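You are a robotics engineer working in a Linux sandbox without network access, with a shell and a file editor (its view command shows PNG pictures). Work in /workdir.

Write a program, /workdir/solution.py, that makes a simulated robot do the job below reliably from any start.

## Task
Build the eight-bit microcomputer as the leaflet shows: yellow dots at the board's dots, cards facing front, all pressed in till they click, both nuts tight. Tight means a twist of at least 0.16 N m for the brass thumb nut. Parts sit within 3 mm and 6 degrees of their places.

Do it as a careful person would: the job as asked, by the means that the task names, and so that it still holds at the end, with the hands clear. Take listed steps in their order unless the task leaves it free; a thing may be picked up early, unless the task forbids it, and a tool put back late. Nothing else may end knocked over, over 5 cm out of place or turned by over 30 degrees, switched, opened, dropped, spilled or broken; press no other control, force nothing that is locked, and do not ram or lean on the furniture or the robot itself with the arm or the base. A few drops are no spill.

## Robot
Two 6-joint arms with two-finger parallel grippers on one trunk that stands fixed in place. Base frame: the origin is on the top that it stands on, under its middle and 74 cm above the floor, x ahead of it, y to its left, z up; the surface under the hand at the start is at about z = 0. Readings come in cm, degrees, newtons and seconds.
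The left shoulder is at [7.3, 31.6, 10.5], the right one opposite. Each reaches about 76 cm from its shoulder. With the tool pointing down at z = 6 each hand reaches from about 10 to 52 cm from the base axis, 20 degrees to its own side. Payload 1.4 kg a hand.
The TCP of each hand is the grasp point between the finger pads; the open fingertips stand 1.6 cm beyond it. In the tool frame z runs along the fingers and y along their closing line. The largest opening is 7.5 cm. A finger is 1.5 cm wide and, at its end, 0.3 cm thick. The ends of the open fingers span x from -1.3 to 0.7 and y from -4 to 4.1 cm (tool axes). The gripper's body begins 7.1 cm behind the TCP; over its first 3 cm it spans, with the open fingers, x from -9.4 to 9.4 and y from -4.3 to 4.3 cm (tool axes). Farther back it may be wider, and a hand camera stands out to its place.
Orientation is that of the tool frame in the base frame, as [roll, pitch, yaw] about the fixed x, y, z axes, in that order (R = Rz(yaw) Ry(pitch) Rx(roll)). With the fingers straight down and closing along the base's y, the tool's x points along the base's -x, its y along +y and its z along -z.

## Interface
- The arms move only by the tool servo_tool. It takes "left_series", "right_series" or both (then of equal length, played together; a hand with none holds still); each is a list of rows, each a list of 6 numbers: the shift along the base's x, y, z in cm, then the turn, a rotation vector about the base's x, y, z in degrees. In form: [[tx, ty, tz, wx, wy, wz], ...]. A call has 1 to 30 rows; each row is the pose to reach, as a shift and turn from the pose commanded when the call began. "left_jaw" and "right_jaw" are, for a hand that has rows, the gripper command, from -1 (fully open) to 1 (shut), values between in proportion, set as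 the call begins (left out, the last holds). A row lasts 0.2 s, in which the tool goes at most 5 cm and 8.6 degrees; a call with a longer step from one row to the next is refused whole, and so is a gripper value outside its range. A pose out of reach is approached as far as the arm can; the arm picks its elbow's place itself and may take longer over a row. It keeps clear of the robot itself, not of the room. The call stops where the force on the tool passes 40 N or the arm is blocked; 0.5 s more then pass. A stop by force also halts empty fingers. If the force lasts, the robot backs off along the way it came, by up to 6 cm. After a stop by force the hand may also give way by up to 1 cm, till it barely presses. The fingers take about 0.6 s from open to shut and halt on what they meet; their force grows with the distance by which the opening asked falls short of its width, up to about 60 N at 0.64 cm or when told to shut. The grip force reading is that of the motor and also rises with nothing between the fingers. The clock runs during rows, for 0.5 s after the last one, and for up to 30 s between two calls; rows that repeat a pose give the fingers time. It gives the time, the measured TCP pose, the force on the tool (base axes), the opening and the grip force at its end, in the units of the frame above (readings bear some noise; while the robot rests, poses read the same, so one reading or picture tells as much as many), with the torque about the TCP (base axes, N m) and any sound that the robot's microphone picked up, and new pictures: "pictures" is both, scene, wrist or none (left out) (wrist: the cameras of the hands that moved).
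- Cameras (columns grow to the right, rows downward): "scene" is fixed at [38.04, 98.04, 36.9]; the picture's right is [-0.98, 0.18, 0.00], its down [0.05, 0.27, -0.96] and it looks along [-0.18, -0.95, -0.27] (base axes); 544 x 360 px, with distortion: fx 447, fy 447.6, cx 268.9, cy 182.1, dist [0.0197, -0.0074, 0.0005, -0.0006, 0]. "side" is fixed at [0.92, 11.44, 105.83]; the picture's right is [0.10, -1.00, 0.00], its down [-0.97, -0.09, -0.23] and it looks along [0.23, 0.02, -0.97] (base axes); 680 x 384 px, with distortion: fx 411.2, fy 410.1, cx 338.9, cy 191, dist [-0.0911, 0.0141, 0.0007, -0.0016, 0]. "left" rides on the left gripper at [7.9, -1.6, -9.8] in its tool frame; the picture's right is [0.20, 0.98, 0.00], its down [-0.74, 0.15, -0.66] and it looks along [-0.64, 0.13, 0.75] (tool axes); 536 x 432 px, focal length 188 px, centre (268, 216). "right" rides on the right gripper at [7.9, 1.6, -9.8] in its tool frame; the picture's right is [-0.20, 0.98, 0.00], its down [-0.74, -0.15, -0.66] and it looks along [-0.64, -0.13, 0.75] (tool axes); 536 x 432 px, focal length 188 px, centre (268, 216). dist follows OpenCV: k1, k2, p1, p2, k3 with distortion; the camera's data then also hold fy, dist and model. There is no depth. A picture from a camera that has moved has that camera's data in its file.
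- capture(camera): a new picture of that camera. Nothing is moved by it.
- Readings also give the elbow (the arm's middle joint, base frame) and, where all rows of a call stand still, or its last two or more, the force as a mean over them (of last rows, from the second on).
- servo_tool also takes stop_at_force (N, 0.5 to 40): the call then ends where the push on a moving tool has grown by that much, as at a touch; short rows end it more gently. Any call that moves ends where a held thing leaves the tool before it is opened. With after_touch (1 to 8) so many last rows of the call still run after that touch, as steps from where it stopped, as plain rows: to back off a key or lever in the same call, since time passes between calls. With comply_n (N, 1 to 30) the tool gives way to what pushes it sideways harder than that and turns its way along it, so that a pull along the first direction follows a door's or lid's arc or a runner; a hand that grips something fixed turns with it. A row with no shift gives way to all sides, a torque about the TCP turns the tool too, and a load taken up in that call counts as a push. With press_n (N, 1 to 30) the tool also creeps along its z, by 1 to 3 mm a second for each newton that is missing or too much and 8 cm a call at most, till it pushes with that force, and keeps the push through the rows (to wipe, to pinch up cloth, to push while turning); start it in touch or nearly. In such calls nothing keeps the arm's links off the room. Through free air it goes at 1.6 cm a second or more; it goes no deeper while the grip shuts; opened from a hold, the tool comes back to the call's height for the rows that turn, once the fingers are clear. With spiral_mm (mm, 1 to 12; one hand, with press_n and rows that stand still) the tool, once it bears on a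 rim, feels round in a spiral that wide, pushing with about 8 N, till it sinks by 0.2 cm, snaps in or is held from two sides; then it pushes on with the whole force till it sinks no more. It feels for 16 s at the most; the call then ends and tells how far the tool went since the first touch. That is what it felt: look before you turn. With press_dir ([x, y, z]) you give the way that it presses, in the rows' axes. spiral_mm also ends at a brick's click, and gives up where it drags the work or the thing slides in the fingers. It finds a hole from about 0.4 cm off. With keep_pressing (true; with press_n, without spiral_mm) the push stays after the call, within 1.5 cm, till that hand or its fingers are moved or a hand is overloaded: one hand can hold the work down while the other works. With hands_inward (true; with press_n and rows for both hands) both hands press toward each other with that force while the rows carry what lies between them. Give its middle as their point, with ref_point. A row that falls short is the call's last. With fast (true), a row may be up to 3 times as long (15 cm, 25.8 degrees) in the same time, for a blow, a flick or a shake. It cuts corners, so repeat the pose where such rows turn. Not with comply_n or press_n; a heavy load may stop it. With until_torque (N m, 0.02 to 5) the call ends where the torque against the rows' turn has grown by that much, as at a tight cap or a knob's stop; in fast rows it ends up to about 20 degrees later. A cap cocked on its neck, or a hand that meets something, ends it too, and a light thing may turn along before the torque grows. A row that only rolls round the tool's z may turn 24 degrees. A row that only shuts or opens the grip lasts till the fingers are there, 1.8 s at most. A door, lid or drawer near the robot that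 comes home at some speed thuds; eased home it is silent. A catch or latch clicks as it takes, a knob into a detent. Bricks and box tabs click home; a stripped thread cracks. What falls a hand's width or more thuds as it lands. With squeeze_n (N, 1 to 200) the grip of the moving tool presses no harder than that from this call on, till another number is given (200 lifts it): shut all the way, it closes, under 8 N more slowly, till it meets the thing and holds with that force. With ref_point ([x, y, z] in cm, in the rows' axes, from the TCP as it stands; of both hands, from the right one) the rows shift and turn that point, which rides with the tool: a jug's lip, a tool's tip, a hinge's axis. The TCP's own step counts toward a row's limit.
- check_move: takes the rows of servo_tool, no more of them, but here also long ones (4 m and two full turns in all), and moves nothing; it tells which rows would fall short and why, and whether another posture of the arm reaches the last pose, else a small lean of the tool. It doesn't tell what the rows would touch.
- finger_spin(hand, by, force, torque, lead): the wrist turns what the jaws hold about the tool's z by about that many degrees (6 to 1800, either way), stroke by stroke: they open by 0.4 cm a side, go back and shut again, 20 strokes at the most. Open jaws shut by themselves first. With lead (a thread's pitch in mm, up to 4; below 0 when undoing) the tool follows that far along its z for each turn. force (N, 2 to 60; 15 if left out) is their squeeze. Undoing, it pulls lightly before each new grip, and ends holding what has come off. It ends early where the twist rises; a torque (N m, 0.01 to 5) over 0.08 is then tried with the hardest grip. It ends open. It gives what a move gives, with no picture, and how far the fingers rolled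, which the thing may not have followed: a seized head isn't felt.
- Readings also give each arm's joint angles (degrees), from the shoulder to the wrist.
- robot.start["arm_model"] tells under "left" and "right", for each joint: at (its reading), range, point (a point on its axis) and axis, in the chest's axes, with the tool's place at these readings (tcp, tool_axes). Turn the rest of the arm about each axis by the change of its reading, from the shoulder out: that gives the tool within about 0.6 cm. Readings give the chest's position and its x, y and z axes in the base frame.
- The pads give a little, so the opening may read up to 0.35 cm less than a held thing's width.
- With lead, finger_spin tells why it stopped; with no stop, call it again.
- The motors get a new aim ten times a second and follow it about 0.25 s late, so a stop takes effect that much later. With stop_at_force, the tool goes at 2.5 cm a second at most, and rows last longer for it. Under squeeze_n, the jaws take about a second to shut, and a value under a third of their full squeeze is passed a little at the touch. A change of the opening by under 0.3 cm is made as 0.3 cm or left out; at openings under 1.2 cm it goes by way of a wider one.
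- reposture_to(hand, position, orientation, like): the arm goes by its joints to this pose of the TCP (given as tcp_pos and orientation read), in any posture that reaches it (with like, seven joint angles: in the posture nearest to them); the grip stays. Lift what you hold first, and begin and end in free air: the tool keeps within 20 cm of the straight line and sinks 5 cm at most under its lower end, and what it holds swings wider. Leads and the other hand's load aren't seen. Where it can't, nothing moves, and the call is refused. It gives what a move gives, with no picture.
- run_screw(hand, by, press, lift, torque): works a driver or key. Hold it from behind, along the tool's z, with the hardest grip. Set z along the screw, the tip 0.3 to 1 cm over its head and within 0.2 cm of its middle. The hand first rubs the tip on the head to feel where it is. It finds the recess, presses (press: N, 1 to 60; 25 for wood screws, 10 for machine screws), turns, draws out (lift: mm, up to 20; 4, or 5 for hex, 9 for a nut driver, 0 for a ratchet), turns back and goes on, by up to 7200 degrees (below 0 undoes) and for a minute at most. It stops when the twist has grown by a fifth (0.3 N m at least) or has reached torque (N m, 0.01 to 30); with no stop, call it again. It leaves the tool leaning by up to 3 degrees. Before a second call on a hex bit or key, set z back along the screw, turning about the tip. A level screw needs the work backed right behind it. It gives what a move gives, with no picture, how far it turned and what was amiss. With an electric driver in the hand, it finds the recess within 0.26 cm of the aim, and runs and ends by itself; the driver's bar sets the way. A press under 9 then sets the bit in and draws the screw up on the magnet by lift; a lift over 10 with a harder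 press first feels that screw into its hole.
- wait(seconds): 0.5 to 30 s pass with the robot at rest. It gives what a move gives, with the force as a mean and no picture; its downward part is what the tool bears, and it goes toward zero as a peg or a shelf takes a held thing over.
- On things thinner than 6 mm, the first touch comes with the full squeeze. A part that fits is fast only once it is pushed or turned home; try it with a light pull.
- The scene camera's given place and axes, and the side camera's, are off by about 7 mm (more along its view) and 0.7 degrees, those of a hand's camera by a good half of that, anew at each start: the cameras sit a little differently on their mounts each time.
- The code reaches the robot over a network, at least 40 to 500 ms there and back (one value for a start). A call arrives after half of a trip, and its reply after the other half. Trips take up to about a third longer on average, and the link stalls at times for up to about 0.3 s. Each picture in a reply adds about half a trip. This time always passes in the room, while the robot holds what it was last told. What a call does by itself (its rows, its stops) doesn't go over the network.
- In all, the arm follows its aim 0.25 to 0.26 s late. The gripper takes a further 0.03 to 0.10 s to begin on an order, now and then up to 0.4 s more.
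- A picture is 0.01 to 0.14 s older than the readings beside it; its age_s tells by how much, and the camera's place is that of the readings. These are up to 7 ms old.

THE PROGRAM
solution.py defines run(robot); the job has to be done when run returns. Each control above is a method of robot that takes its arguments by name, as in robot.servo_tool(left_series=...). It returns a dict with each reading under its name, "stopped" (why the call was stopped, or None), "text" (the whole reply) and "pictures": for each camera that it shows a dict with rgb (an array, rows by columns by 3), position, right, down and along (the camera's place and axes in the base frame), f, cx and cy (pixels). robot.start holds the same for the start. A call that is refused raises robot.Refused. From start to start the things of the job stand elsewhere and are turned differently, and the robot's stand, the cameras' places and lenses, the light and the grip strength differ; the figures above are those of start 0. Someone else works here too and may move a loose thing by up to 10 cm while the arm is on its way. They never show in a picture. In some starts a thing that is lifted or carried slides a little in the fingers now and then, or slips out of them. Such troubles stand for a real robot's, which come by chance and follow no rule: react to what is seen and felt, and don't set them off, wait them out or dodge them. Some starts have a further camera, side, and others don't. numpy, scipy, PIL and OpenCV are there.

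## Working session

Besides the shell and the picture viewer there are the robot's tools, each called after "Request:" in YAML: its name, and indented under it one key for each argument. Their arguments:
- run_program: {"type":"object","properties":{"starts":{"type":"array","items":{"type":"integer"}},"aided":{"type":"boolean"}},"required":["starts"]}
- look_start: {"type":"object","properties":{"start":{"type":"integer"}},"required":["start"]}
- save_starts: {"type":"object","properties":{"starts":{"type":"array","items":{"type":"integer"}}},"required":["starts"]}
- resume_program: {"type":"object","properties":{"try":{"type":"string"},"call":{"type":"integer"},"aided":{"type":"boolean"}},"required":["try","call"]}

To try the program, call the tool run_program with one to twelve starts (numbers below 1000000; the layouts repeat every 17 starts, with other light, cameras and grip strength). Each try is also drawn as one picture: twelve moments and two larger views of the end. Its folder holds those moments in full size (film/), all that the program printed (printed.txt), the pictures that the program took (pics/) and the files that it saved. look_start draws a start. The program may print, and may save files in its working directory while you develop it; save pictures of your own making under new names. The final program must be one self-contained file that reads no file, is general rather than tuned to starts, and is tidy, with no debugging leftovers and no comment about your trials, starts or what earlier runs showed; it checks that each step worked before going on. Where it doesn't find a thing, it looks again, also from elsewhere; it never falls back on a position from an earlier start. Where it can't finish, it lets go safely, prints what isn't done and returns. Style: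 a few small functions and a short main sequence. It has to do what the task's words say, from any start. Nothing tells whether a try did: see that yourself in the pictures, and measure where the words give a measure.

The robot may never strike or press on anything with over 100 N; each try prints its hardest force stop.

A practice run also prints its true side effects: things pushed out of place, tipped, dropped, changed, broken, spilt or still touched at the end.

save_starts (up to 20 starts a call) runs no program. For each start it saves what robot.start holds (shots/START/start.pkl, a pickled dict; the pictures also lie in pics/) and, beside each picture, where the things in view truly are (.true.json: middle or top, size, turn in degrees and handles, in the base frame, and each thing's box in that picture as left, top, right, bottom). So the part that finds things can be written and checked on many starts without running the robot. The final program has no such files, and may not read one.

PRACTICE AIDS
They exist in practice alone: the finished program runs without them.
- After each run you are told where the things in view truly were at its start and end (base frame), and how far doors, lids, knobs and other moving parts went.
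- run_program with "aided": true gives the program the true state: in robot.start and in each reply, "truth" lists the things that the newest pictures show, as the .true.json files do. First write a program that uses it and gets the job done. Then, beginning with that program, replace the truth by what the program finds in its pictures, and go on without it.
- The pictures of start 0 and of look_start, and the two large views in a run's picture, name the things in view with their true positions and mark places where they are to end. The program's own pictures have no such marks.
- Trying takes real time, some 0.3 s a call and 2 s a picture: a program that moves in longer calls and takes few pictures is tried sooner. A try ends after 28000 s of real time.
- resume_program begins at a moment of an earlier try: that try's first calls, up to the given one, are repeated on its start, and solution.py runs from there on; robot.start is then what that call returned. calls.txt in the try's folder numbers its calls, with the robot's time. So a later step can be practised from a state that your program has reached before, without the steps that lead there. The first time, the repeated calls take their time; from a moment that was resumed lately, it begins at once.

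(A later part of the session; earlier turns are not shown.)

Request:
run_program:
  starts: [120,123,124,125,126,127,128,129,131,132,133,135]
  aided: true

```text
start 120: the program ran to its end; ended at 2872 s after 1426 calls; force stops 1, the hardest at 40 N; side effects: none; picture: runs/033_start120/film.png
truly, at the start (base frame, cm): green main board middle [28.7, 2.4, 4.9], turned -93.0 degrees; hold-down bar middle [49.0, 20.5, 0.5], turned -5.0 degrees; white processor chip middle [42.6, -18.8, 0.8], turned -90.0 degrees; black memory chip middle [33.0, -25.5, 0.8], turned -90.0 degrees; black memory chip middle [37.8, -18.4, 0.8], turned -90.0 degrees; grey window chip middle [28.2, -18.3, 0.8], turned -90.0 degrees; purple timer chip middle [37.8, -25.6, 0.8], turned -90.0 degrees; silver clock module middle [42.6, -26.2, 0.9], turned -90.0 degrees; blue relay middle [28.2, -25.5, 1.3], turned -90.0 degrees; red circuit card middle [27.6, 37.0, 3.9], turned -102.0 degrees; yellow circuit card middle [19.3, 38.8, 3.9], turned -102.0 degrees; blue circuit card middle [35.8, 35.2, 3.9], turned -102.0 degrees; white circuit card middle [31.7, 36.1, 3.9], turned -102.0 degrees; black circuit card middle [23.4, 37.9, 3.9], turned -102.0 degrees; brass thumb nut middle [47.4, -25.4, 1.1], turned -90.0 degrees; brass thumb nut middle [47.4, -18.2, 1.1], turned -90.0 degrees
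truly, at the end (base frame, cm): green main board middle [28.8, 2.4, 4.9], turned -93.0 degrees; hold-down bar middle [29.1, 8.6, 8.5], turned -93.0 degrees; white processor chip middle [34.7, -3.7, 1.9], turned -93.0 degrees; black memory chip middle [30.5, -6.5, 1.9], turned -93.0 degrees; black memory chip middle [30.8, -0.7, 1.9], turned -93.0 degrees; grey window chip middle [26.8, -0.5, 1.9], turned -93.0 degrees; purple timer chip middle [26.5, -6.3, 1.9], turned -93.0 degrees; silver clock module middle [22.6, -0.3, 1.9], turned -93.0 degrees; blue relay middle [22.3, -6.1, 2.4], turned -92.0 degrees; red circuit card middle [34.3, 8.3, 4.9], turned -93.0 degrees; yellow circuit card middle [31.7, 8.5, 4.9], turned -93.0 degrees; blue circuit card middle [29.1, 8.6, 4.9], turned -93.0 degrees; white circuit card middle [26.5, 8.7, 4.9], turned -93.0 degrees; black circuit card middle [23.9, 8.8, 4.9], turned -93.0 degrees; brass thumb nut middle [20.9, 9.0, 9.7], turned 91.0 degrees; brass thumb nut middle [37.3, 8.1, 9.7], turned -162.0 degrees

start 123: the program ran to its end; ended at 2702 s after 1386 calls; force stops 0; side effects: none; picture: runs/033_start123/film.png
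truly, at the start (base frame, cm): green main board middle [29.9, 17.7, 4.9], turned -83.0 degrees; hold-down bar middle [46.4, 16.1, 0.5], turned -11.0 degrees; white processor chip middle [36.3, -8.7, 0.8], turned -88.0 degrees; black memory chip middle [26.9, -15.8, 0.8], turned -88.0 degrees; black memory chip middle [31.5, -8.5, 0.8], turned -88.0 degrees; grey window chip middle [21.9, -8.8, 0.8], turned -88.0 degrees; purple timer chip middle [31.7, -15.7, 0.8], turned -88.0 degrees; silver clock module middle [36.5, -16.1, 0.9], turned -88.0 degrees; blue relay middle [22.1, -16.0, 1.3], turned -88.0 degrees; red circuit card middle [41.2, 44.2, 3.9], turned -82.0 degrees; yellow circuit card middle [32.9, 42.9, 3.9], turned -82.0 degrees; blue circuit card middle [49.5, 45.4, 3.9], turned -82.0 degrees; white circuit card middle [45.4, 44.8, 3.9], turned -82.0 degrees; black circuit card middle [37.1, 43.5, 3.9], turned -82.0 degrees; brass thumb nut middle [41.3, -15.1, 1.1], turned -88.0 degrees; brass thumb nut middle [41.0, -7.9, 1.1], turned -88.0 degrees
truly, at the end (base frame, cm): green main board middle [29.9, 17.8, 4.9], turned -83.0 degrees; hold-down bar middle [29.1, 23.9, 8.5], turned -83.0 degrees; white processor chip middle [36.8, 12.8, 1.9], turned -83.0 degrees; black memory chip middle [32.5, 15.1, 1.9], turned -82.0 degrees; black memory chip middle [33.2, 9.3, 1.9], turned -83.0 degrees; grey window chip middle [28.5, 14.6, 1.9], turned -83.0 degrees; purple timer chip middle [29.3, 8.8, 1.9], turned -83.0 degrees; silver clock module middle [24.4, 14.0, 1.9], turned -83.0 degrees; blue relay middle [25.1, 8.3, 2.4], turned -82.0 degrees; red circuit card middle [34.3, 24.6, 4.9], turned -83.0 degrees; yellow circuit card middle [31.7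, 24.2, 4.9], turned -83.0 degrees; blue circuit card middle [29.1, 23.9, 4.9], turned -83.0 degrees; white circuit card middle [26.5, 23.6, 4.9], turned -83.0 degrees; black circuit card middle [24.0, 23.2, 4.9], turned -83.0 degrees; brass thumb nut middle [37.3, 25.0, 9.7], turned 127.0 degrees; brass thumb nut middle [21.0, 22.9, 9.7], turned -105.0 degrees

start 124: the program ran to its end; ended at 3470 s after 1418 calls; force stops 0; side effects: none; picture: runs/033_start124/film.png
truly, at the start (base frame, cm): green main board middle [23.0, 14.2, 4.9], turned -88.0 degrees; hold-down bar middle [29.8, 30.4, 0.5], turned -88.0 degrees; white processor chip middle [34.0, -7.5, 0.8], turned -90.0 degrees; black memory chip middle [24.5, -14.4, 0.8], turned -90.0 degrees; black memory chip middle [29.2, -7.2, 0.8], turned -90.0 degrees; grey window chip middle [19.6, -7.2, 0.8], turned -90.0 degrees; purple timer chip middle [29.3, -14.4, 0.8], turned -90.0 degrees; silver clock module middle [34.1, -14.9, 0.9], turned -90.0 degrees; blue relay middle [19.7, -14.4, 1.3], turned -90.0 degrees; red circuit card middle [28.0, 43.1, 3.9], turned -108.0 degrees; yellow circuit card middle [20.0, 45.8, 3.9], turned -108.0 degrees; blue circuit card middle [36.0, 40.5, 3.9], turned -108.0 degrees; white circuit card middle [32.0, 41.8, 3.9], turned -108.0 degrees; black circuit card middle [24.0, 44.4, 3.9], turned -108.0 degrees; brass thumb nut middle [38.9, -14.1, 1.1], turned -90.0 degrees; brass thumb nut middle [38.8, -6.9, 1.1], turned -90.0 degrees
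truly, at the end (base frame, cm): green main board middle [23.3, 14.1, 4.9], turned -89.0 degrees; hold-down bar middle [23.2, 20.3, 8.5], turned -89.0 degrees; white processor chip middle [29.6, 8.4, 1.9], turned -89.0 degrees; black memory chip middle [25.6, 5.4, 1.9], turned -89.0 degrees; black memory chip middle [25.5, 11.2, 1.9], turned -89.0 degrees; grey window chip middle [21.5, 11.1, 1.9], turned -89.0 degrees; purple timer chip middle [21.6, 5.3, 1.9], turned -89.0 degrees; silver clock module middle [17.3, 11.0, 1.9], turned -89.0 degrees; blue relay middle [17.4, 5.2, 2.4], turned -89.0 degrees; red circuit card middle [28.3, 20.4, 4.9], turned -88.0 degrees; yellow circuit card middle [25.7, 20.4, 4.9], turned -89.0 degrees; blue circuit card middle [23.1, 20.3, 4.9], turned -89.0 degrees; white circuit card middle [20.5, 20.2, 4.9], turned -88.0 degrees; black circuit card middle [17.9, 20.2, 4.9], turned -88.0 degrees; brass thumb nut middle [14.9, 20.2, 9.7], turned -146.0 degrees; brass thumb nut middle [31.3, 20.5, 9.7], turned -125.0 degrees

start 125: the program ran to its end; ended at 2722 s after 1361 calls; force stops 0; side effects: none; picture: runs/033_start125/film.png
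truly, at the start (base frame, cm): green main board middle [25.3, 15.7, 4.9], turned 180.0 degrees; hold-down bar middle [28.9, 53.0, 0.5], turned -81.0 degrees; white processor chip middle [32.7, -6.7, 0.8], turned -77.0 degrees; black memory chip middle [24.9, -15.5, 0.8], turned -77.0 degrees; black memory chip middle [27.9, -7.4, 0.8], turned -77.0 degrees; grey window chip middle [18.6, -9.5, 0.8], turned -77.0 degrees; purple timer chip middle [29.5, -14.4, 0.8], turned -77.0 degrees; silver clock module middle [34.3, -13.9, 0.9], turned -77.0 degrees; blue relay middle [20.2, -16.5, 1.3], turned -77.0 degrees; red circuit card middle [35.3, 39.0, 3.9], turned -110.0 degrees; yellow circuit card middle [27.4, 41.9, 3.9], turned -110.0 degrees; blue circuit card middle [43.2, 36.1, 3.9], turned -110.0 degrees; white circuit card middle [39.3, 37.5, 3.9], turned -110.0 degrees; black circuit card middle [31.4, 40.4, 3.9], turned -110.0 degrees; brass thumb nut middle [38.9, -12.1, 1.1], turned -77.0 degrees; brass thumb nut middle [37.3, -5.1, 1.1], turned -77.0 degrees
truly, at the end (base frame, cm): green main board middle [25.4, 15.8, 4.9], turned -180.0 degrees; hold-down bar middle [31.6, 15.7, 8.5], turned -180.0 degrees; white processor chip middle [19.6, 9.5, 1.9], turned -179.0 degrees; black memory chip middle [16.6, 13.5, 1.9], turned -180.0 degrees; black memory chip middle [22.4, 13.5, 1.9], turned 180.0 degrees; grey window chip middle [22.4, 17.5, 1.9], turned -180.0 degrees; purple timer chip middle [16.6, 17.5, 1.9], turned 180.0 degrees; silver clock module middle [22.4, 21.7, 1.9], turned 180.0 degrees; blue relay middle [16.6, 21.7, 2.4], turned -179.0 degrees; red circuit card middle [31.6, 10.6, 4.9], turned -180.0 degrees; yellow circuit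 card middle [31.6, 13.2, 4.9], turned 180.0 degrees; blue circuit card middle [31.6, 15.8, 4.9], turned -180.0 degrees; white circuit card middle [31.6, 18.4, 4.9], turned 180.0 degrees; black circuit card middle [31.6, 21.0, 4.9], turned 180.0 degrees; brass thumb nut middle [31.6, 24.0, 9.7], turned 114.0 degrees; brass thumb nut middle [31.6, 7.6, 9.7], turned -95.0 degrees

start 126: the program ran to its end; ended at 2988 s after 1439 calls; force stops 0; side effects: none; picture: runs/033_start126/film.png
truly, at the start (base frame, cm): green main board middle [31.0, 21.5, 4.9], turned 14.0 degrees; hold-down bar middle [38.1, 38.9, 0.5], turned -76.0 degrees; white processor chip middle [29.0, -0.2, 0.8], turned -89.0 degrees; black memory chip middle [19.6, -7.3, 0.8], turned -89.0 degrees; black memory chip middle [24.2, 0.0, 0.8], turned -89.0 degrees; grey window chip middle [14.6, -0.2, 0.8], turned -89.0 degrees; purple timer chip middle [24.4, -7.1, 0.8], turned -89.0 degrees; silver clock module middle [29.2, -7.6, 0.9], turned -89.0 degrees; blue relay middle [14.8, -7.4, 1.3], turned -89.0 degrees; red circuit card middle [19.8, 54.3, 3.9], turned -78.0 degrees; yellow circuit card middle [11.6, 52.6, 3.9], turned -78.0 degrees; blue circuit card middle [28.1, 56.0, 3.9], turned -78.0 degrees; white circuit card middle [24.0, 55.2, 3.9], turned -78.0 degrees; black circuit card middle [15.7, 53.4, 3.9], turned -78.0 degrees; brass thumb nut middle [33.9, -6.7, 1.1], turned -89.0 degrees; brass thumb nut middle [33.8, 0.5, 1.1], turned -89.0 degrees
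truly, at the end (base frame, cm): green main board middle [31.1, 21.5, 4.9], turned 15.0 degrees; hold-down bar middle [25.0, 20.0, 8.5], turned -165.0 degrees; white processor chip middle [35.1, 29.0, 1.9], turned 15.0 degrees; black memory chip middle [39.0, 25.9, 1.9], turned 15.0 degrees; black memory chip middle [33.4, 24.4, 1.9], turned 15.0 degrees; grey window chip middle [34.4, 20.6, 1.9], turned 14.0 degrees; purple timer chip middle [40.0, 22.0, 1.9], turned 14.0 degrees; silver clock module middle [35.5, 16.5, 1.9], turned 15.0 degrees; blue relay middle [41.1, 18.0, 2.4], turned 14.0 degrees; red circuit card middle [23.8, 25.0, 4.9], turned 14.0 degrees; yellow circuit card middle [24.4, 22.4, 4.9], turned 15.0 degrees; blue circuit card middle [25.1, 20.0, 4.9], turned 15.0 degrees; white circuit card middle [25.8, 17.4, 4.9], turned 15.0 degrees; black circuit card middle [26.4, 14.9, 4.9], turned 15.0 degrees; brass thumb nut middle [23.0, 27.9, 9.7], turned 20.0 degrees; brass thumb nut middle [27.2, 12.0, 9.7], turned -115.0 degrees

start 127: the program ran to its end; ended at 3382 s after 1584 calls; force stops 0; side effects: eb nut0 on the floor; picture: runs/033_start127/film.png
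truly, at the start (base frame, cm): green main board middle [29.2, 12.5, 4.9], turned -90.0 degrees; hold-down bar middle [47.0, 33.0, 0.5], turned 0.0 degrees; white processor chip middle [37.8, -14.9, 0.8], turned -90.0 degrees; black memory chip middle [28.1, -21.7, 0.8], turned -90.0 degrees; black memory chip middle [33.0, -14.5, 0.8], turned -90.0 degrees; grey window chip middle [23.4, -14.4, 0.8], turned -90.0 degrees; purple timer chip middle [32.9, -21.7, 0.8], turned -90.0 degrees; silver clock module middle [37.7, -22.3, 0.9], turned -90.0 degrees; blue relay middle [23.3, -21.6, 1.3], turned -90.0 degrees; red circuit card middle [30.9, 38.3, 3.9], turned -61.0 degrees; yellow circuit card middle [23.6, 34.2, 3.9], turned -61.0 degrees; blue circuit card middle [38.3, 42.3, 3.9], turned -61.0 degrees; white circuit card middle [34.6, 40.3, 3.9], turned -61.0 degrees; black circuit card middle [27.2, 36.2, 3.9], turned -61.0 degrees; brass thumb nut middle [42.5, -21.5, 1.1], turned -90.0 degrees; brass thumb nut middle [42.6, -14.3, 1.1], turned -90.0 degrees
truly, at the end (base frame, cm): green main board middle [29.3, 12.5, 4.9], turned -90.0 degrees; hold-down bar middle [29.2, 18.7, 8.5], turned 90.0 degrees; white processor chip middle [35.5, 6.7, 1.9], turned -90.0 degrees; black memory chip middle [31.5, 9.5, 1.9], turned -90.0 degrees; black memory chip middle [31.5, 3.7, 1.9], turned -90.0 degrees; grey window chip middle [27.5, 9.5, 1.9], turned -89.0 degrees; purple timer chip middle [27.5, 3.7, 1.9], turned -90.0 degrees; silver clock module middle [23.3, 9.5, 1.9], turned -90.0 degrees; blue relay middle [23.3, 3.7, 2.4], turned -89.0 degrees; red circuit card middle [34.4, 18.7, 4.9], turned -90.0 degrees; yellow circuit card middle [31.8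, 18.6, 4.9], turned -90.0 degrees; blue circuit card middle [29.2, 18.6, 4.9], turned -90.0 degrees; white circuit card middle [26.6, 18.6, 4.9], turned -90.0 degrees; black circuit card middle [24.1, 18.6, 5.0], turned -90.0 degrees; brass thumb nut middle [-165.3, 54.2, -72.8], turned -8.0 degrees; brass thumb nut middle [37.5, 18.7, 9.7], turned -48.0 degrees
Stopped: the front nut is not to be seen. Not fitted: front nut.

start 128: the program ran to its end; ended at 2839 s after 1414 calls; force stops 0; side effects: none; picture: runs/033_start128/film.png
truly, at the start (base frame, cm): green main board middle [32.3, -4.1, 4.9], turned -89.0 degrees; hold-down bar middle [13.2, 6.5, 0.5], turned -19.0 degrees; white processor chip middle [37.5, -28.9, 0.8], turned -83.0 degrees; black memory chip middle [28.7, -36.8, 0.8], turned -83.0 degrees; black memory chip middle [32.6, -29.1, 0.8], turned -83.0 degrees; grey window chip middle [23.1, -30.2, 0.8], turned -83.0 degrees; purple timer chip middle [33.5, -36.2, 0.8], turned -83.0 degrees; silver clock module middle [38.3, -36.2, 0.9], turned -83.0 degrees; blue relay middle [24.0, -37.3, 1.3], turned -83.0 degrees; red circuit card middle [33.1, 23.9, 3.9], turned -74.0 degrees; yellow circuit card middle [25.0, 21.6, 3.9], turned -74.0 degrees; blue circuit card middle [41.2, 26.2, 3.9], turned -74.0 degrees; white circuit card middle [37.1, 25.1, 3.9], turned -74.0 degrees; black circuit card middle [29.0, 22.8, 3.9], turned -74.0 degrees; brass thumb nut middle [43.0, -34.9, 1.1], turned -83.0 degrees; brass thumb nut middle [42.2, -27.7, 1.1], turned -83.0 degrees
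truly, at the end (base frame, cm): 
Stopped: the back nut is not where it should be. Not fitted: back nut, front nut.

start 129: the program ran to its end; ended at 3343 s after 1580 calls; force stops 0; side effects: none; picture: runs/033_start129/film.png
truly, at the start (base frame, cm): green main board middle [34.4, 15.1, 4.9], turned -87.0 degrees; hold-down bar middle [33.2, 32.3, 0.5], turned -89.0 degrees; white processor chip middle [35.4, -9.3, 0.8], turned -86.0 degrees; black memory chip middle [26.3, -16.8, 0.8], turned -86.0 degrees; black memory chip middle [30.5, -9.3, 0.8], turned -86.0 degrees; grey window chip middle [21.0, -10.0, 0.8], turned -86.0 degrees; purple timer chip middle [31.1, -16.5, 0.8], turned -86.0 degrees; silver clock module middle [35.9, -16.7, 0.9], turned -86.0 degrees; blue relay middle [21.5, -17.2, 1.3], turned -86.0 degrees; red circuit card middle [19.9, 44.7, 3.9], turned -75.0 degrees; yellow circuit card middle [11.8, 42.5, 3.9], turned -75.0 degrees; blue circuit card middle [28.0, 46.9, 3.9], turned -75.0 degrees; white circuit card middle [23.9, 45.8, 3.9], turned -75.0 degrees; black circuit card middle [15.8, 43.6, 3.9], turned -75.0 degrees; brass thumb nut middle [40.6, -15.6, 1.1], turned -86.0 degrees; brass thumb nut middle [40.1, -8.4, 1.1], turned -86.0 degrees
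truly, at the end (base frame, cm): green main board middle [34.4, 15.1, 4.9], turned -87.0 degrees; hold-down bar middle [34.2, 21.3, 8.5], turned -87.0 degrees; white processor chip middle [40.9, 9.7, 1.9], turned -87.0 degrees; black memory chip middle [37.1, 6.5, 1.9], turned -87.0 degrees; black memory chip middle [36.8, 12.3, 1.9], turned -87.0 degrees; grey window chip middle [32.8, 12.0, 1.9], turned -87.0 degrees; purple timer chip middle [33.1, 6.2, 1.9], turned -86.0 degrees; silver clock module middle [28.6, 11.8, 1.9], turned -87.0 degrees; blue relay middle [28.9, 6.0, 2.4], turned -87.0 degrees; red circuit card middle [39.3, 21.6, 4.9], turned -87.0 degrees; yellow circuit card middle [36.7, 21.5, 4.9], turned -87.0 degrees; blue circuit card middle [34.1, 21.3, 4.9], turned -87.0 degrees; white circuit card middle [31.5, 21.2, 4.9], turned -87.0 degrees; black circuit card middle [28.9, 21.1, 4.9], turned -87.0 degrees; brass thumb nut middle [42.3, 21.8, 9.7], turned 110.0 degrees; brass thumb nut middle [25.9, 20.9, 9.7], turned -132.0 degrees

start 131: the program ran to its end; ended at 3551 s after 1638 calls; force stops 0; side effects: none; picture: runs/033_start131/film.png
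truly, at the start (base frame, cm): green main board middle [37.3, -5.2, 4.9], turned -79.0 degrees; hold-down bar middle [15.6, 21.1, 0.5], turned -177.0 degrees; white processor chip middle [33.8, -30.8, 0.8], turned -93.0 degrees; black memory chip middle [23.9, -37.1, 0.8], turned -93.0 degrees; black memory chip middle [29.0, -30.2, 0.8], turned -93.0 degrees; grey window chip middle [19.4, -29.7, 0.8], turned -93.0 degrees; purple timer chip middle [28.7, -37.3, 0.8], turned -93.0 degrees; silver clock module middle [33.4, -38.2, 0.9], turned -93.0 degrees; blue relay middle [19.1, -36.9, 1.3], turned -93.0 degrees; red circuit card middle [41.9, 25.0, 3.9], turned -75.0 degrees; yellow circuit card middle [33.8, 22.8, 3.9], turned -75.0 degrees; blue circuit card middle [50.0, 27.1, 3.9], turned -75.0 degrees; white circuit card middle [45.9, 26.0, 3.9], turned -75.0 degrees; black circuit card middle [37.8, 23.9, 3.9], turned -75.0 degrees; brass thumb nut middle [38.3, -37.6, 1.1], turned -93.0 degrees; brass thumb nut middle [38.6, -30.4, 1.1], turned -93.0 degrees
truly, at the end (base frame, cm): green main board middle [37.3, -5.2, 4.9], turned -79.0 degrees; hold-down bar middle [14.8, 21.0, 0.9], turned -161.0 degrees; white processor chip middle [44.5, -9.7, 1.9], turned -79.0 degrees; black memory chip middle [40.1, -7.7, 1.9], turned -80.0 degrees; black memory chip middle [41.2, -13.4, 1.9], turned -79.0 degrees; grey window chip middle [36.1, -8.5, 1.9], turned -78.0 degrees; purple timer chip middle [37.3, -14.2, 1.9], turned -78.0 degrees; silver clock module middle [32.0, -9.3, 1.9], turned -79.0 degrees; blue relay middle [33.2, -15.0, 2.4], turned -79.0 degrees; red circuit card middle [41.2, 1.9, 4.9], turned -79.0 degrees; yellow circuit card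 middle [38.6, 1.4, 4.9], turned -79.0 degrees; blue circuit card middle [36.1, 0.9, 4.9], turned -79.0 degrees; white circuit card middle [33.5, 0.3, 4.9], turned -79.0 degrees; black circuit card middle [31.0, -0.2, 4.9], turned -79.0 degrees; brass thumb nut middle [38.2, -37.6, 1.1], turned -93.0 degrees; brass thumb nut middle [38.6, -30.4, 1.1], turned -93.0 degrees
Stopped: the bar is not to be seen. Not fitted: bar, back nut, front nut.

start 132: the program ran to its end; ended at 2916 s after 1541 calls; force stops 0; side effects: none; picture: runs/033_start132/film.png
truly, at the start (base frame, cm): green main board middle [36.4, -6.9, 4.9], turned -88.0 degrees; hold-down bar middle [14.3, 10.1, 0.5], turned -73.0 degrees; white processor chip middle [36.4, -30.1, 0.8], turned -92.0 degrees; black memory chip middle [26.6, -36.5, 0.8], turned -92.0 degrees; black memory chip middle [31.7, -29.5, 0.8], turned -92.0 degrees; grey window chip middle [22.1, -29.2, 0.8], turned -92.0 degrees; purple timer chip middle [31.4, -36.7, 0.8], turned -92.0 degrees; silver clock module middle [36.1, -37.5, 0.9], turned -92.0 degrees; blue relay middle [21.8, -36.4, 1.3], turned -92.0 degrees; red circuit card middle [41.1, 26.3, 3.9], turned -73.0 degrees; yellow circuit card middle [33.1, 23.7, 3.9], turned -73.0 degrees; blue circuit card middle [49.1, 28.8, 3.9], turned -73.0 degrees; white circuit card middle [45.1, 27.5, 3.9], turned -73.0 degrees; black circuit card middle [37.1, 25.0, 3.9], turned -73.0 degrees; brass thumb nut middle [41.0, -36.9, 1.1], turned -92.0 degrees; brass thumb nut middle [41.3, -29.7, 1.1], turned -92.0 degrees
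truly, at the end (base frame, cm): green main board middle [36.5, -6.8, 4.9], turned -88.0 degrees; hold-down bar middle [36.2, -0.6, 8.5], turned 92.0 degrees; white processor chip middle [42.9, -12.4, 1.9], turned -87.0 degrees; black memory chip middle [39.0, -15.6, 1.9], turned -88.0 degrees; black memory chip middle [38.8, -9.8, 1.9], turned -88.0 degrees; grey window chip middle [34.8, -9.9, 1.9], turned -88.0 degrees; purple timer chip middle [35.0, -15.7, 1.9], turned -88.0 degrees; silver clock module middle [30.6, -10.1, 1.9], turned -88.0 degrees; blue relay middle [30.8, -15.9, 2.4], turned -89.0 degrees; red circuit card middle [41.4, -0.4, 4.9], turned -88.0 degrees; yellow circuit card middle [38.8, -0.6, 4.9], turned -88.0 degrees; blue circuit card middle [36.2, -0.6, 4.9], turned -88.0 degrees; white circuit card middle [33.6, -0.8, 4.9], turned -88.0 degrees; black circuit card middle [31.0, -0.9, 4.9], turned -88.0 degrees; brass thumb nut middle [29.3, 3.2, 2.6], turned -179.0 degrees; brass thumb nut middle [44.4, -0.3, 9.7], turned 166.0 degrees
Stopped: the front nut is not where it should be. Not fitted: front nut.

start 133: the program ran to its end; ended at 4024 s after 1855 calls; force stops 1, the hardest at 40 N; side effects: none; picture: runs/033_start133/film.png
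truly, at the start (base frame, cm): green main board middle [34.0, 1.2, 4.9], turned 101.0 degrees; hold-down bar middle [8.8, 12.2, 0.5], turned -19.0 degrees; white processor chip middle [36.2, -23.5, 0.8], turned -93.0 degrees; black memory chip middle [26.2, -29.7, 0.8], turned -93.0 degrees; black memory chip middle [31.4, -22.8, 0.8], turned -93.0 degrees; grey window chip middle [21.8, -22.3, 0.8], turned -93.0 degrees; purple timer chip middle [31.0, -30.0, 0.8], turned -93.0 degrees; silver clock module middle [35.8, -30.9, 0.9], turned -93.0 degrees; blue relay middle [21.4, -29.5, 1.3], turned -93.0 degrees; red circuit card middle [28.7, 27.8, 3.9], turned -117.0 degrees; yellow circuit card middle [21.2, 31.6, 3.9], turned -117.0 degrees; blue circuit card middle [36.2, 24.0, 3.9], turned -117.0 degrees; white circuit card middle [32.5, 25.9, 3.9], turned -117.0 degrees; black circuit card middle [25.0, 29.7, 3.9], turned -117.0 degrees; brass thumb nut middle [40.6, -30.3, 1.1], turned -93.0 degrees; brass thumb nut middle [41.0, -23.1, 1.1], turned -93.0 degrees
truly, at the end (base frame, cm): green main board middle [34.0, 1.2, 4.9], turned 101.0 degrees; hold-down bar middle [35.2, -4.8, 8.5], turned -79.0 degrees; white processor chip middle [26.8, 5.7, 1.9], turned 101.0 degrees; black memory chip middle [31.3, 3.7, 1.9], turned 101.0 degrees; black memory chip middle [30.2, 9.4, 1.9], turned 101.0 degrees; grey window chip middle [35.2, 4.5, 1.9], turned 101.0 degrees; purple timer chip middle [34.1, 10.2, 1.9], turned 102.0 degrees; silver clock module middle [39.3, 5.3, 1.9], turned 101.0 degrees; blue relay middle [38.2, 11.0, 2.4], turned 101.0 degrees; red circuit card middle [30.1, -5.9, 4.9], turned 101.0 degrees; yellow circuit card middle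 [32.7, -5.3, 4.9], turned 101.0 degrees; blue circuit card middle [35.2, -4.8, 4.9], turned 101.0 degrees; white circuit card middle [37.8, -4.4, 4.9], turned 101.0 degrees; black circuit card middle [40.3, -3.8, 4.9], turned 101.0 degrees; brass thumb nut middle [43.3, -3.3, 9.7], turned 176.0 degrees; brass thumb nut middle [27.2, -6.4, 9.7], turned -169.0 degrees

start 135: the program ran to its end; ended at 3104 s after 1491 calls; force stops 0; side effects: none; picture: runs/033_start135/film.png
truly, at the start (base frame, cm): green main board middle [23.1, -5.9, 4.9], turned -8.0 degrees; hold-down bar middle [32.0, 14.0, 0.5], turned 92.0 degrees; white processor chip middle [30.8, -25.7, 0.8], turned -83.0 degrees; black memory chip middle [22.1, -33.6, 0.8], turned -83.0 degrees; black memory chip middle [26.0, -25.8, 0.8], turned -83.0 degrees; grey window chip middle [16.5, -27.0, 0.8], turned -83.0 degrees; purple timer chip middle [26.8, -33.0, 0.8], turned -83.0 degrees; silver clock module middle [31.7, -33.0, 0.9], turned -83.0 degrees; blue relay middle [17.3, -34.1, 1.3], turned -83.0 degrees; red circuit card middle [35.0, 26.1, 3.9], turned -94.0 degrees; yellow circuit card middle [26.6, 26.7, 3.9], turned -94.0 degrees; blue circuit card middle [43.4, 25.5, 3.9], turned -94.0 degrees; white circuit card middle [39.2, 25.8, 3.9], turned -94.0 degrees; black circuit card middle [30.8, 26.4, 3.9], turned -94.0 degrees; brass thumb nut middle [36.4, -31.6, 1.1], turned -83.0 degrees; brass thumb nut middle [35.5, -24.5, 1.1], turned -83.0 degrees
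truly, at the end (base frame, cm): green main board middle [23.1, -5.8, 4.9], turned -8.0 degrees; hold-down bar middle [17.0, -4.9, 8.5], turned -8.0 degrees; white processor chip middle [29.8, -0.6, 1.9], turned -9.0 degrees; black memory chip middle [26.4, -4.1, 1.9], turned -9.0 degrees; black memory chip middle [32.1, -4.9, 1.9], turned -9.0 degrees; grey window chip middle [25.8, -8.1, 1.9], turned -8.0 degrees; purple timer chip middle [31.6, -8.9, 1.9], turned -8.0 degrees; silver clock module middle [25.2, -12.2, 1.9], turned -8.0 degrees; blue relay middle [30.9, -13.1, 2.4], turned -8.0 degrees; red circuit card middle [17.7, 0.2, 4.9], turned -8.0 degrees; yellow circuit card middle [17.4, -2.4, 4.9], turned -9.0 degrees; blue circuit card middle [17.0, -4.9, 4.9], turned -9.0 degrees; white circuit card middle [16.6, -7.5, 4.9], turned -9.0 degrees; black circuit card middle [16.2, -10.1, 4.9], turned -9.0 degrees; brass thumb nut middle [18.2, 3.2, 9.7], turned 103.0 degrees; brass thumb nut middle [15.8, -13.0, 9.7], turned -168.0 degrees
```

```bash
cd /workdir; for r in runs/033_*; do echo "== $r"; grep -E "SETBACK|FIT" $r/log.txt | awk '/FIT/{p=$3" "$4} /SETBACK/{print p": "$0}' | cut -c1-120; done
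```

```text
== runs/033_start120
first memory: [134] SETBACK the first memory chip is not where it should be
white card: [817] SETBACK the left arm was stopped in row 3 (left hand): the force on the tool passed its limit at 40 N 
== runs/033_start123
bar real: [759] SETBACK the left arm was stopped in row 6 (left hand): the held thing left the tool; the commanded pose 
== runs/033_start124
== runs/033_start125
== runs/033_start126
front nut: [1142] SETBACK the left arm was stopped in row 11 (left hand): the held thing left the tool; the commanded po
front nut: [1196] SETBACK the front nut is not where it should be
== runs/033_start127
front nut: [1353] SETBACK the front nut is not on its stud
front nut: [1378] SETBACK in recover the front nut is not to be seen
front nut: [1405] SETBACK in recover the front nut is not to be seen
front nut: [1431] SETBACK in recover the front nut is not to be seen
front nut: [1456] SETBACK in recover the front nut is not to be seen
front nut: [1482] SETBACK in recover the front nut is not to be seen
front nut: [1507] SETBACK in recover the front nut is not to be seen
front nut: [1531] SETBACK in recover the front nut is not to be seen
front nut: [1555] SETBACK in recover the front nut is not to be seen
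front nut: [1579] SETBACK in recover the front nut is not to be seen
== runs/033_start128
processor real: [53] SETBACK the processor is not where it should be
processor real: [75] SETBACK the fingers missed the processor
processor real: [99] SETBACK the fingers missed the processor
back nut: [1031] SETBACK the board is not where it was
back nut: [1061] SETBACK the left arm was stopped in row 1 (left hand): the held thing left the tool; the commanded pose
back nut: [1113] SETBACK the fingers missed the back nut
back nut: [1157] SETBACK the back nut is not where it should be
back nut: [1201] SETBACK the back nut is not where it should be
back nut: [1247] SETBACK the back nut is not where it should be
back nut: [1302] SETBACK the fingers missed the back nut
back nut: [1330] SETBACK something is in the left arm's way
back nut: [1369] SETBACK the back nut is not where it should be
back nut: [1407] SETBACK the back nut is not where it should be
== runs/033_start129
relay real: [608] SETBACK the relay does not enter
== runs/033_start131
bar real: [798] SETBACK the right arm fell short
bar real: [830] SETBACK the bar is not where it should be
bar real: [933] SETBACK in recover the bar is not to be seen
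bar real: [1031] SETBACK in recover the bar is not to be seen
bar real: [1134] SETBACK in recover the bar is not to be seen
bar real: [1239] SETBACK in recover the bar is not to be seen
bar real: [1344] SETBACK in recover the bar is not to be seen
bar real: [1443] SETBACK in recover the bar is not to be seen
bar real: [1540] SETBACK in recover the bar is not to be seen
bar real: [1634] SETBACK in recover the bar is not to be seen
== runs/033_start132
bar real: [772] SETBACK the bar is not where it should be
bar real: [805] SETBACK the right arm was stopped in row 5 (right hand): the held thing left the tool; the commanded pos
front nut: [1368] SETBACK the front nut is not on its stud
front nut: [1386] SETBACK the front nut is not where it should be
front nut: [1401] SETBACK the front nut is not where it should be
front nut: [1416] SETBACK the front nut is not where it should be
front nut: [1434] SETBACK the front nut is not where it should be
front nut: [1466] SETBACK the front nut is not where it should be
front nut: [1483] SETBACK the front nut is not where it should be
front nut: [1502] SETBACK the front nut is not where it should be
front nut: [1520] SETBACK the front nut is not where it should be
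front nut: [1535] SETBACK the front nut is not where it should be
== runs/033_start133
first memory: [324] SETBACK the first memory chip does not enter
white card: [1196] SETBACK the left arm was stopped in row 3 (left hand): the force on the tool passed its limit at 40 N
== runs/033_start135
```

```bash
cd /workdir && awk '/FIT front nut/{f=1} f' runs/033_start127/log.txt | grep -vE "see board" | cut -c1-190 | head -60
```

```text
[1257] FIT front nut real 2510 cpu 162
[1261]    hindrance right [  86.29   41.21   56.61   70.66  109.61 -110.3 ] 9 right hand would fall short: row 13 (row 13: the arm would meet the other arm; short by 0.7 cm and 0.0 degrees; 
[1263]    hindrance right [  86.29   41.21   56.61   70.66  109.61 -110.3 ] 9 right hand would fall short: row 13 (row 13: the arm would meet the other arm; short by 0.7 cm and 0.0 degrees; 
[1265]    hindrance right [  86.29   41.21   56.61   70.66  109.61 -110.3 ] 9 right hand would fall short: row 13 (row 13: the arm would meet the other arm; short by 0.7 cm and 0.0 degrees; 
[1267]    hindrance right [  86.29   41.21   56.61   70.66  109.61 -110.3 ] 9 right hand would fall short: row 13 (row 13: the arm would meet the other arm; short by 0.7 cm and 0.0 degrees; 
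[1268]  plan front nut right tilt 20 [ 28.41  34.97  87.31  63.57 108.15 -59.65] None 10.8s
[1273]     see tray  w 0.40 q 0.42 3 [-0.03 -0.01  0.26 -0.38 -0.15  0.38]
[1273]     see front nut  w 0.19 q 0.28 [ 0.03 -0.02 -0.    0.  ]
[1274]  grip
[1276]     see tray  w 0.37 q 0.45  [-0.14 -0.03  0.13  0.1  -0.27 -0.33]
[1276]     see front nut  w 0.18 q 0.26 [ 0.01 -0.01  0.   -0.  ]
[1277]    settle 1 [ 0.13 -0.02  0.42] [ 0.55 -0.13  0.05] bias [-0.14 -1.24  1.41 -0.48  0.08 -0.28]
[1278]   height -0.24
[1282]    settle 4 [-0.    0.07 -0.04] [ 0.26 -0.12  0.05] bias [-0.14 -0.55  1.54 -0.67 -0.01 -0.04]
[1283]     see front nut  w 0.17 q 0.28 [ 0.21  0.14 -0.    0.  ]
[1287]    settle 4 [ 0.07  0.04 -0.09] [-0.01 -0.01 -0.05] bias [-0.15 -0.39  1.26 -0.53 -0.12 -0.09]
[1288]     see front nut  w 0.16 q 0.31 [-0.01 -0.05 -0.   -0.  ]
[1290]    grip 2.27 57.0
[1291]  insert
[1294]     held w 0.25 q 0.42 moved 0.01 rel [  0.3   -0.62   2.47 -73.67] true [  0.3  -0.6   2.6 107.    0. ]
[1294]  gauge
[1299]     held w 0.19 q 0.29 moved 0.03 rel [ -0.36   2.82   1.32 -74.54] true [ -0.3   2.8   1.4 106.    1. ]
[1303]    settle 4 [ 0.06 -0.05 -0.02] [-0.05  0.07 -0.05] bias [ 0.23 -1.28  2.05 -0.97  0.56  0.26]
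[1304]     held w 0.22 q 0.30 moved 0.00 rel [  0.06   2.9    0.53 -74.85] true [  0.1   2.9   0.6 106.    1. ]
[1306]    push 2 [-0.9 -2.2 -1.8] [ 0.19 -0.07 -0.07]
[1307]     held w 0.22 q 0.19 moved 0.00 rel [ -0.03   2.96  -0.07 -74.85] true [  0.    2.9   0.  106.    1. ]
[1307]   landed [0.  2.8 0. ] miss [-0.03  0.16 -0.07] true [  0.    2.9   0.  106.    1. ]
[1307]   height 0.07
[1311]     held w 0.24 q 0.41 moved 0.02 rel [  0.17   0.03   1.6  -74.99] true [  0.2   0.    1.6 105.    0. ]
[1318]    settle 7 [ 0.    0.04 -0.16] [-0.06 -0.12 -0.08] bias [ 0.28 -0.81  1.9  -1.    0.54  0.36]
[1319]     held w 0.26 q 0.47 moved 0.00 rel [ -0.17  -0.01   0.93 -74.88] true [ -0.2  -0.1   0.9 106.    1. ]
[1324]    settle 5 [ 0.01 -0.05  0.04] [ 0.04  0.05 -0.05] bias [ 0.29 -1.26  2.34 -1.14  0.71  0.36]
[1325]     held w 0.27 q 0.45 moved 0.00 rel [  0.05   0.01   1.16 -74.95] true [  0.    0.    1.2 106.    1. ]
[1327]    push 2 [-0.3 -4.2 -3.5] [ 0.17 -0.06 -0.09]
[1328]     held w 0.28 q 0.45 moved 0.00 rel [  0.03   0.03   0.46 -74.68] true [  0.    0.    0.5 106.    0. ]
[1328]   landed [0.  0.  0.8] miss [ 0.03  0.03 -0.34] true [  0.    0.    0.5 106.    0. ]
[1331]   !! None ['heard: thud, thud']
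[1331]  tighten
[1343]  strokes left 222 tilt 0
[1350]    settle 3 [ 0.08  0.05 -0.03] [-0.21 -0.2  -0.04] bias [-0.08  0.76  0.26  0.43  0.19  0.19]
[1353]    grip 0.39 55.3
[1353] SETBACK the front nut is not on its stud
[1353]  recover
[1358]  locate
[1361]     see front nut NOT w 0.03 q 0.14 [ 0.  0. -0. -0.]
[1361]   by_seat False [ 0.  0.  0. -0.  0. -0.]
[1376]     see tray  w 0.48 q 0.64 3 [ 0.41  0.04 -0.41  0.06  0.69  0.1 ]
[1378]     see tray  w 0.54 q 0.42 3 [ 0.14  0.03  0.14 -1.   -0.24 -0.32]
[1378] SETBACK in recover the front nut is not to be seen
[1378]  recover
[1383]  locate
[1388]     see front nut NOT w 0.03 q 0.15 [ 0. -0. -0.  0.]
[1388]   by_seat False [-0.  0.  0.  0. -0.  0.]
[1403]     see tray  w 0.50 q 0.66 3 [-0.1  -0.02 -0.12  0.97  0.3   0.27]
[1405]     see tray  w 0.55 q 0.42 3 [ 0.08  0.03  0.13 -0.95 -0.22 -0.25]
[1405] SETBACK in recover the front nut is not to be seen
[1405]  recover
[1410]  locate
[1415]     see front nut NOT w 0.02 q 0.15 [0. 0. 0. 0.]
[1415]   by_seat False [ 0. -0.  0.  0. -0.  0.]
```

```bash
cd /workdir && awk '/FIT front nut/{f=1} f' runs/033_start132/log.txt | grep -vE "see board|hindrance" | cut -c1-190 | head -75
```

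```text
[1279] FIT front nut real 2598 cpu 168
[1283]  plan front nut right tilt 5 [ -1.17  22.   103.14  55.05  95.95 -88.89] None 6.7s
[1287]     see tray  w 0.38 q 0.30 3 [0.17 0.03 0.12 0.73 1.2  0.62]
[1287]     see front nut  w 0.27 q 0.26 [-0.32  0.06 -0.    0.  ]
[1288]  grip
[1290]     see tray  w 0.36 q 0.32  [ 0.04  0.03  0.   -0.09 -0.25 -0.19]
[1290]     see front nut  w 0.34 q 0.27 [ 0.   -0.02 -0.    0.  ]
[1291]    settle 1 [ 0.09  0.02 -0.12] [ 0.33 -0.21  0.13] bias [-0.12 -0.46  0.69 -0.34  0.09 -0.05]
[1292]   height 0.15
[1293]    settle 1 [ 0.03 -0.   -0.01] [ 0.35 -0.11 -0.06] bias [-0.12 -0.46  0.69 -0.34  0.09 -0.05]
[1294]     see front nut  w 0.24 q 0.23 [ 0.01 -0.05 -0.    0.  ]
[1296]    grip 2.27 60.1
[1297]  insert
[1300]     held w 0.17 q 0.23 moved 0.00 rel [  -0.31   -0.29    3.19 -104.69] true [-0.41 -0.47  3.1  75.    1.  ]
[1300]  gauge
[1305]     held w 0.21 q 0.24 moved 0.01 rel [  -0.27    2.91    1.49 -104.79] true [-0.3   2.72  1.4  75.    1.  ]
[1308]    settle 3 [-0.05 -0.   -0.06] [ 0.12 -0.07  0.03] bias [ 0.12 -0.48  0.39  0.09  0.35  0.  ]
[1309]     held w 0.21 q 0.31 moved 0.00 rel [   0.03    2.79    0.62 -104.99] true [ 0.    2.61  0.5  75.    0.  ]
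[1311]    push 2 [1.  1.3 5. ] [ 0.06 -0.06  0.02]
[1312]     held w 0.25 q 0.39 moved 0.00 rel [   0.01    2.8     0.12 -105.03] true [-0.1   2.62  0.   75.    0.  ]
[1312]   landed [0.  2.8 0. ] miss [0.01 0.   0.12] true [-0.1   2.62  0.   75.    0.  ]
[1312]   height -0.12
[1316]     held w 0.16 q 0.23 moved 0.01 rel [   0.06    0.02    2.03 -104.99] true [ 0.01 -0.09  2.   75.    0.  ]
[1318]    settle 2 [-0.02 -0.02 -0.03] [-0.28  0.06  0.03] bias [0.04 0.33 0.18 0.38 0.63 0.1 ]
[1319]     held w 0.18 q 0.29 moved 0.01 rel [   0.02   -0.03    1.06 -105.13] true [ 0.   -0.19  1.   75.    0.  ]
[1321]    push 2 [-0.3  0.3  4.1] [ 0.05 -0.08 -0.07]
[1322]     held w 0.18 q 0.29 moved 0.01 rel [   0.03    0.06    0.49 -105.23] true [ 0.11 -0.09  0.5  75.    0.  ]
[1322]   landed [0.  0.  0.8] miss [ 0.03  0.06 -0.31] true [ 0.11 -0.09  0.5  75.    0.  ]
[1325]  tighten
[1344]  strokes left 222 tilt 5
[1350]    settle 2 [-0.07 -0.04  0.1 ] [-0.07  0.13 -0.09] bias [-0.26 -0.61  1.35 -0.81  0.05  0.52]
[1353]    grip 2.23 47.1
[1357]    turn 0.05 [-0.28 -0.84  0.22  0.83  0.5   1.52] 2.23
[1363]   stroke False 216
[1365]    settle 2 [ 0.05  0.09 -0.  ] [-0.05 -0.14  0.06] bias [-0.15 -0.41  0.98 -0.51 -0.19  0.77]
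[1368]    grip 0.4 59.8
[1368] SETBACK the front nut is not on its stud
[1368]  recover
[1373]  locate
[1378]     see front nut  w 0.16 q 0.24 [-0.52 -1.1   0.16  0.  ]
[1378]   by_seat True [-0.52 -1.1   0.56  0.    0.    0.  ]
[1378] FIT front nut real 2817 cpu 179
[1382]  plan front nut left tilt 5 [ -46.35   14.22   92.25   70.66   96.81 -106.13] None 8.9s
[1386]     see front nut NOT w 0.07 q 0.17 [ 0. -0.  0. -0.]
[1386] SETBACK the front nut is not where it should be
[1386]  recover
[1390]  locate
[1395]     see front nut  w 0.15 q 0.23 [-0.57 -1.07  0.05 -0.  ]
[1395]   by_seat True [-0.57 -1.07  0.45  0.    0.   -0.  ]
[1395] FIT front nut real 2859 cpu 185
[1397]  plan front nut right tilt 5 [ 45.53  16.18  89.62  73.31  86.64 103.38] None 2.9s
[1401]     see front nut NOT w 0.02 q 0.15 [ 0.  0.  0. -0.]
[1401] SETBACK the front nut is not where it should be
[1401]  recover
[1405]  locate
[1408]     see front nut  w 0.13 q 0.23 [-0.66 -1.06  0.04  0.  ]
[1408]   by_seat True [-0.66 -1.06  0.44  0.   -0.    0.  ]
[1408] FIT front nut real 2887 cpu 190
[1412]  plan front nut left tilt 5 [-55.18  25.45  75.24  72.9   92.4    4.97] None 9.1s
[1416]     see front nut NOT w 0.02 q 0.16 [ 0.  0.  0. -0.]
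[1416] SETBACK the front nut is not where it should be
[1416]  recover
[1421]  locate
[1426]     see front nut  w 0.14 q 0.20 [-0.75 -1.05 -0.05 -0.  ]
[1426]   by_seat True [-0.75 -1.05  0.35  0.   -0.   -0.  ]
[1426] FIT front nut real 2926 cpu 195
[1430]  plan front nut left tilt 5 [-52.95  24.69  76.52  72.92  90.21 -22.7 ] None 8.7s
[1434]     see front nut NOT w 0.03 q 0.16 [0. 0. 0. 0.]
[1434] SETBACK the front nut is not where it should be
[1434]  recover
[1438]  locate
[1443]     see front nut NOT w 0.11 q 0.14 [ 0. -0.  0. -0.]
[1443]   by_seat False [-0.75 -1.05  0.35  0.   -0.   -0.  ]
[1457]   found front nut board [-10.15  -6.64   1.53   0.  ]
[1457] FIT front nut real 2999 cpu 207
```

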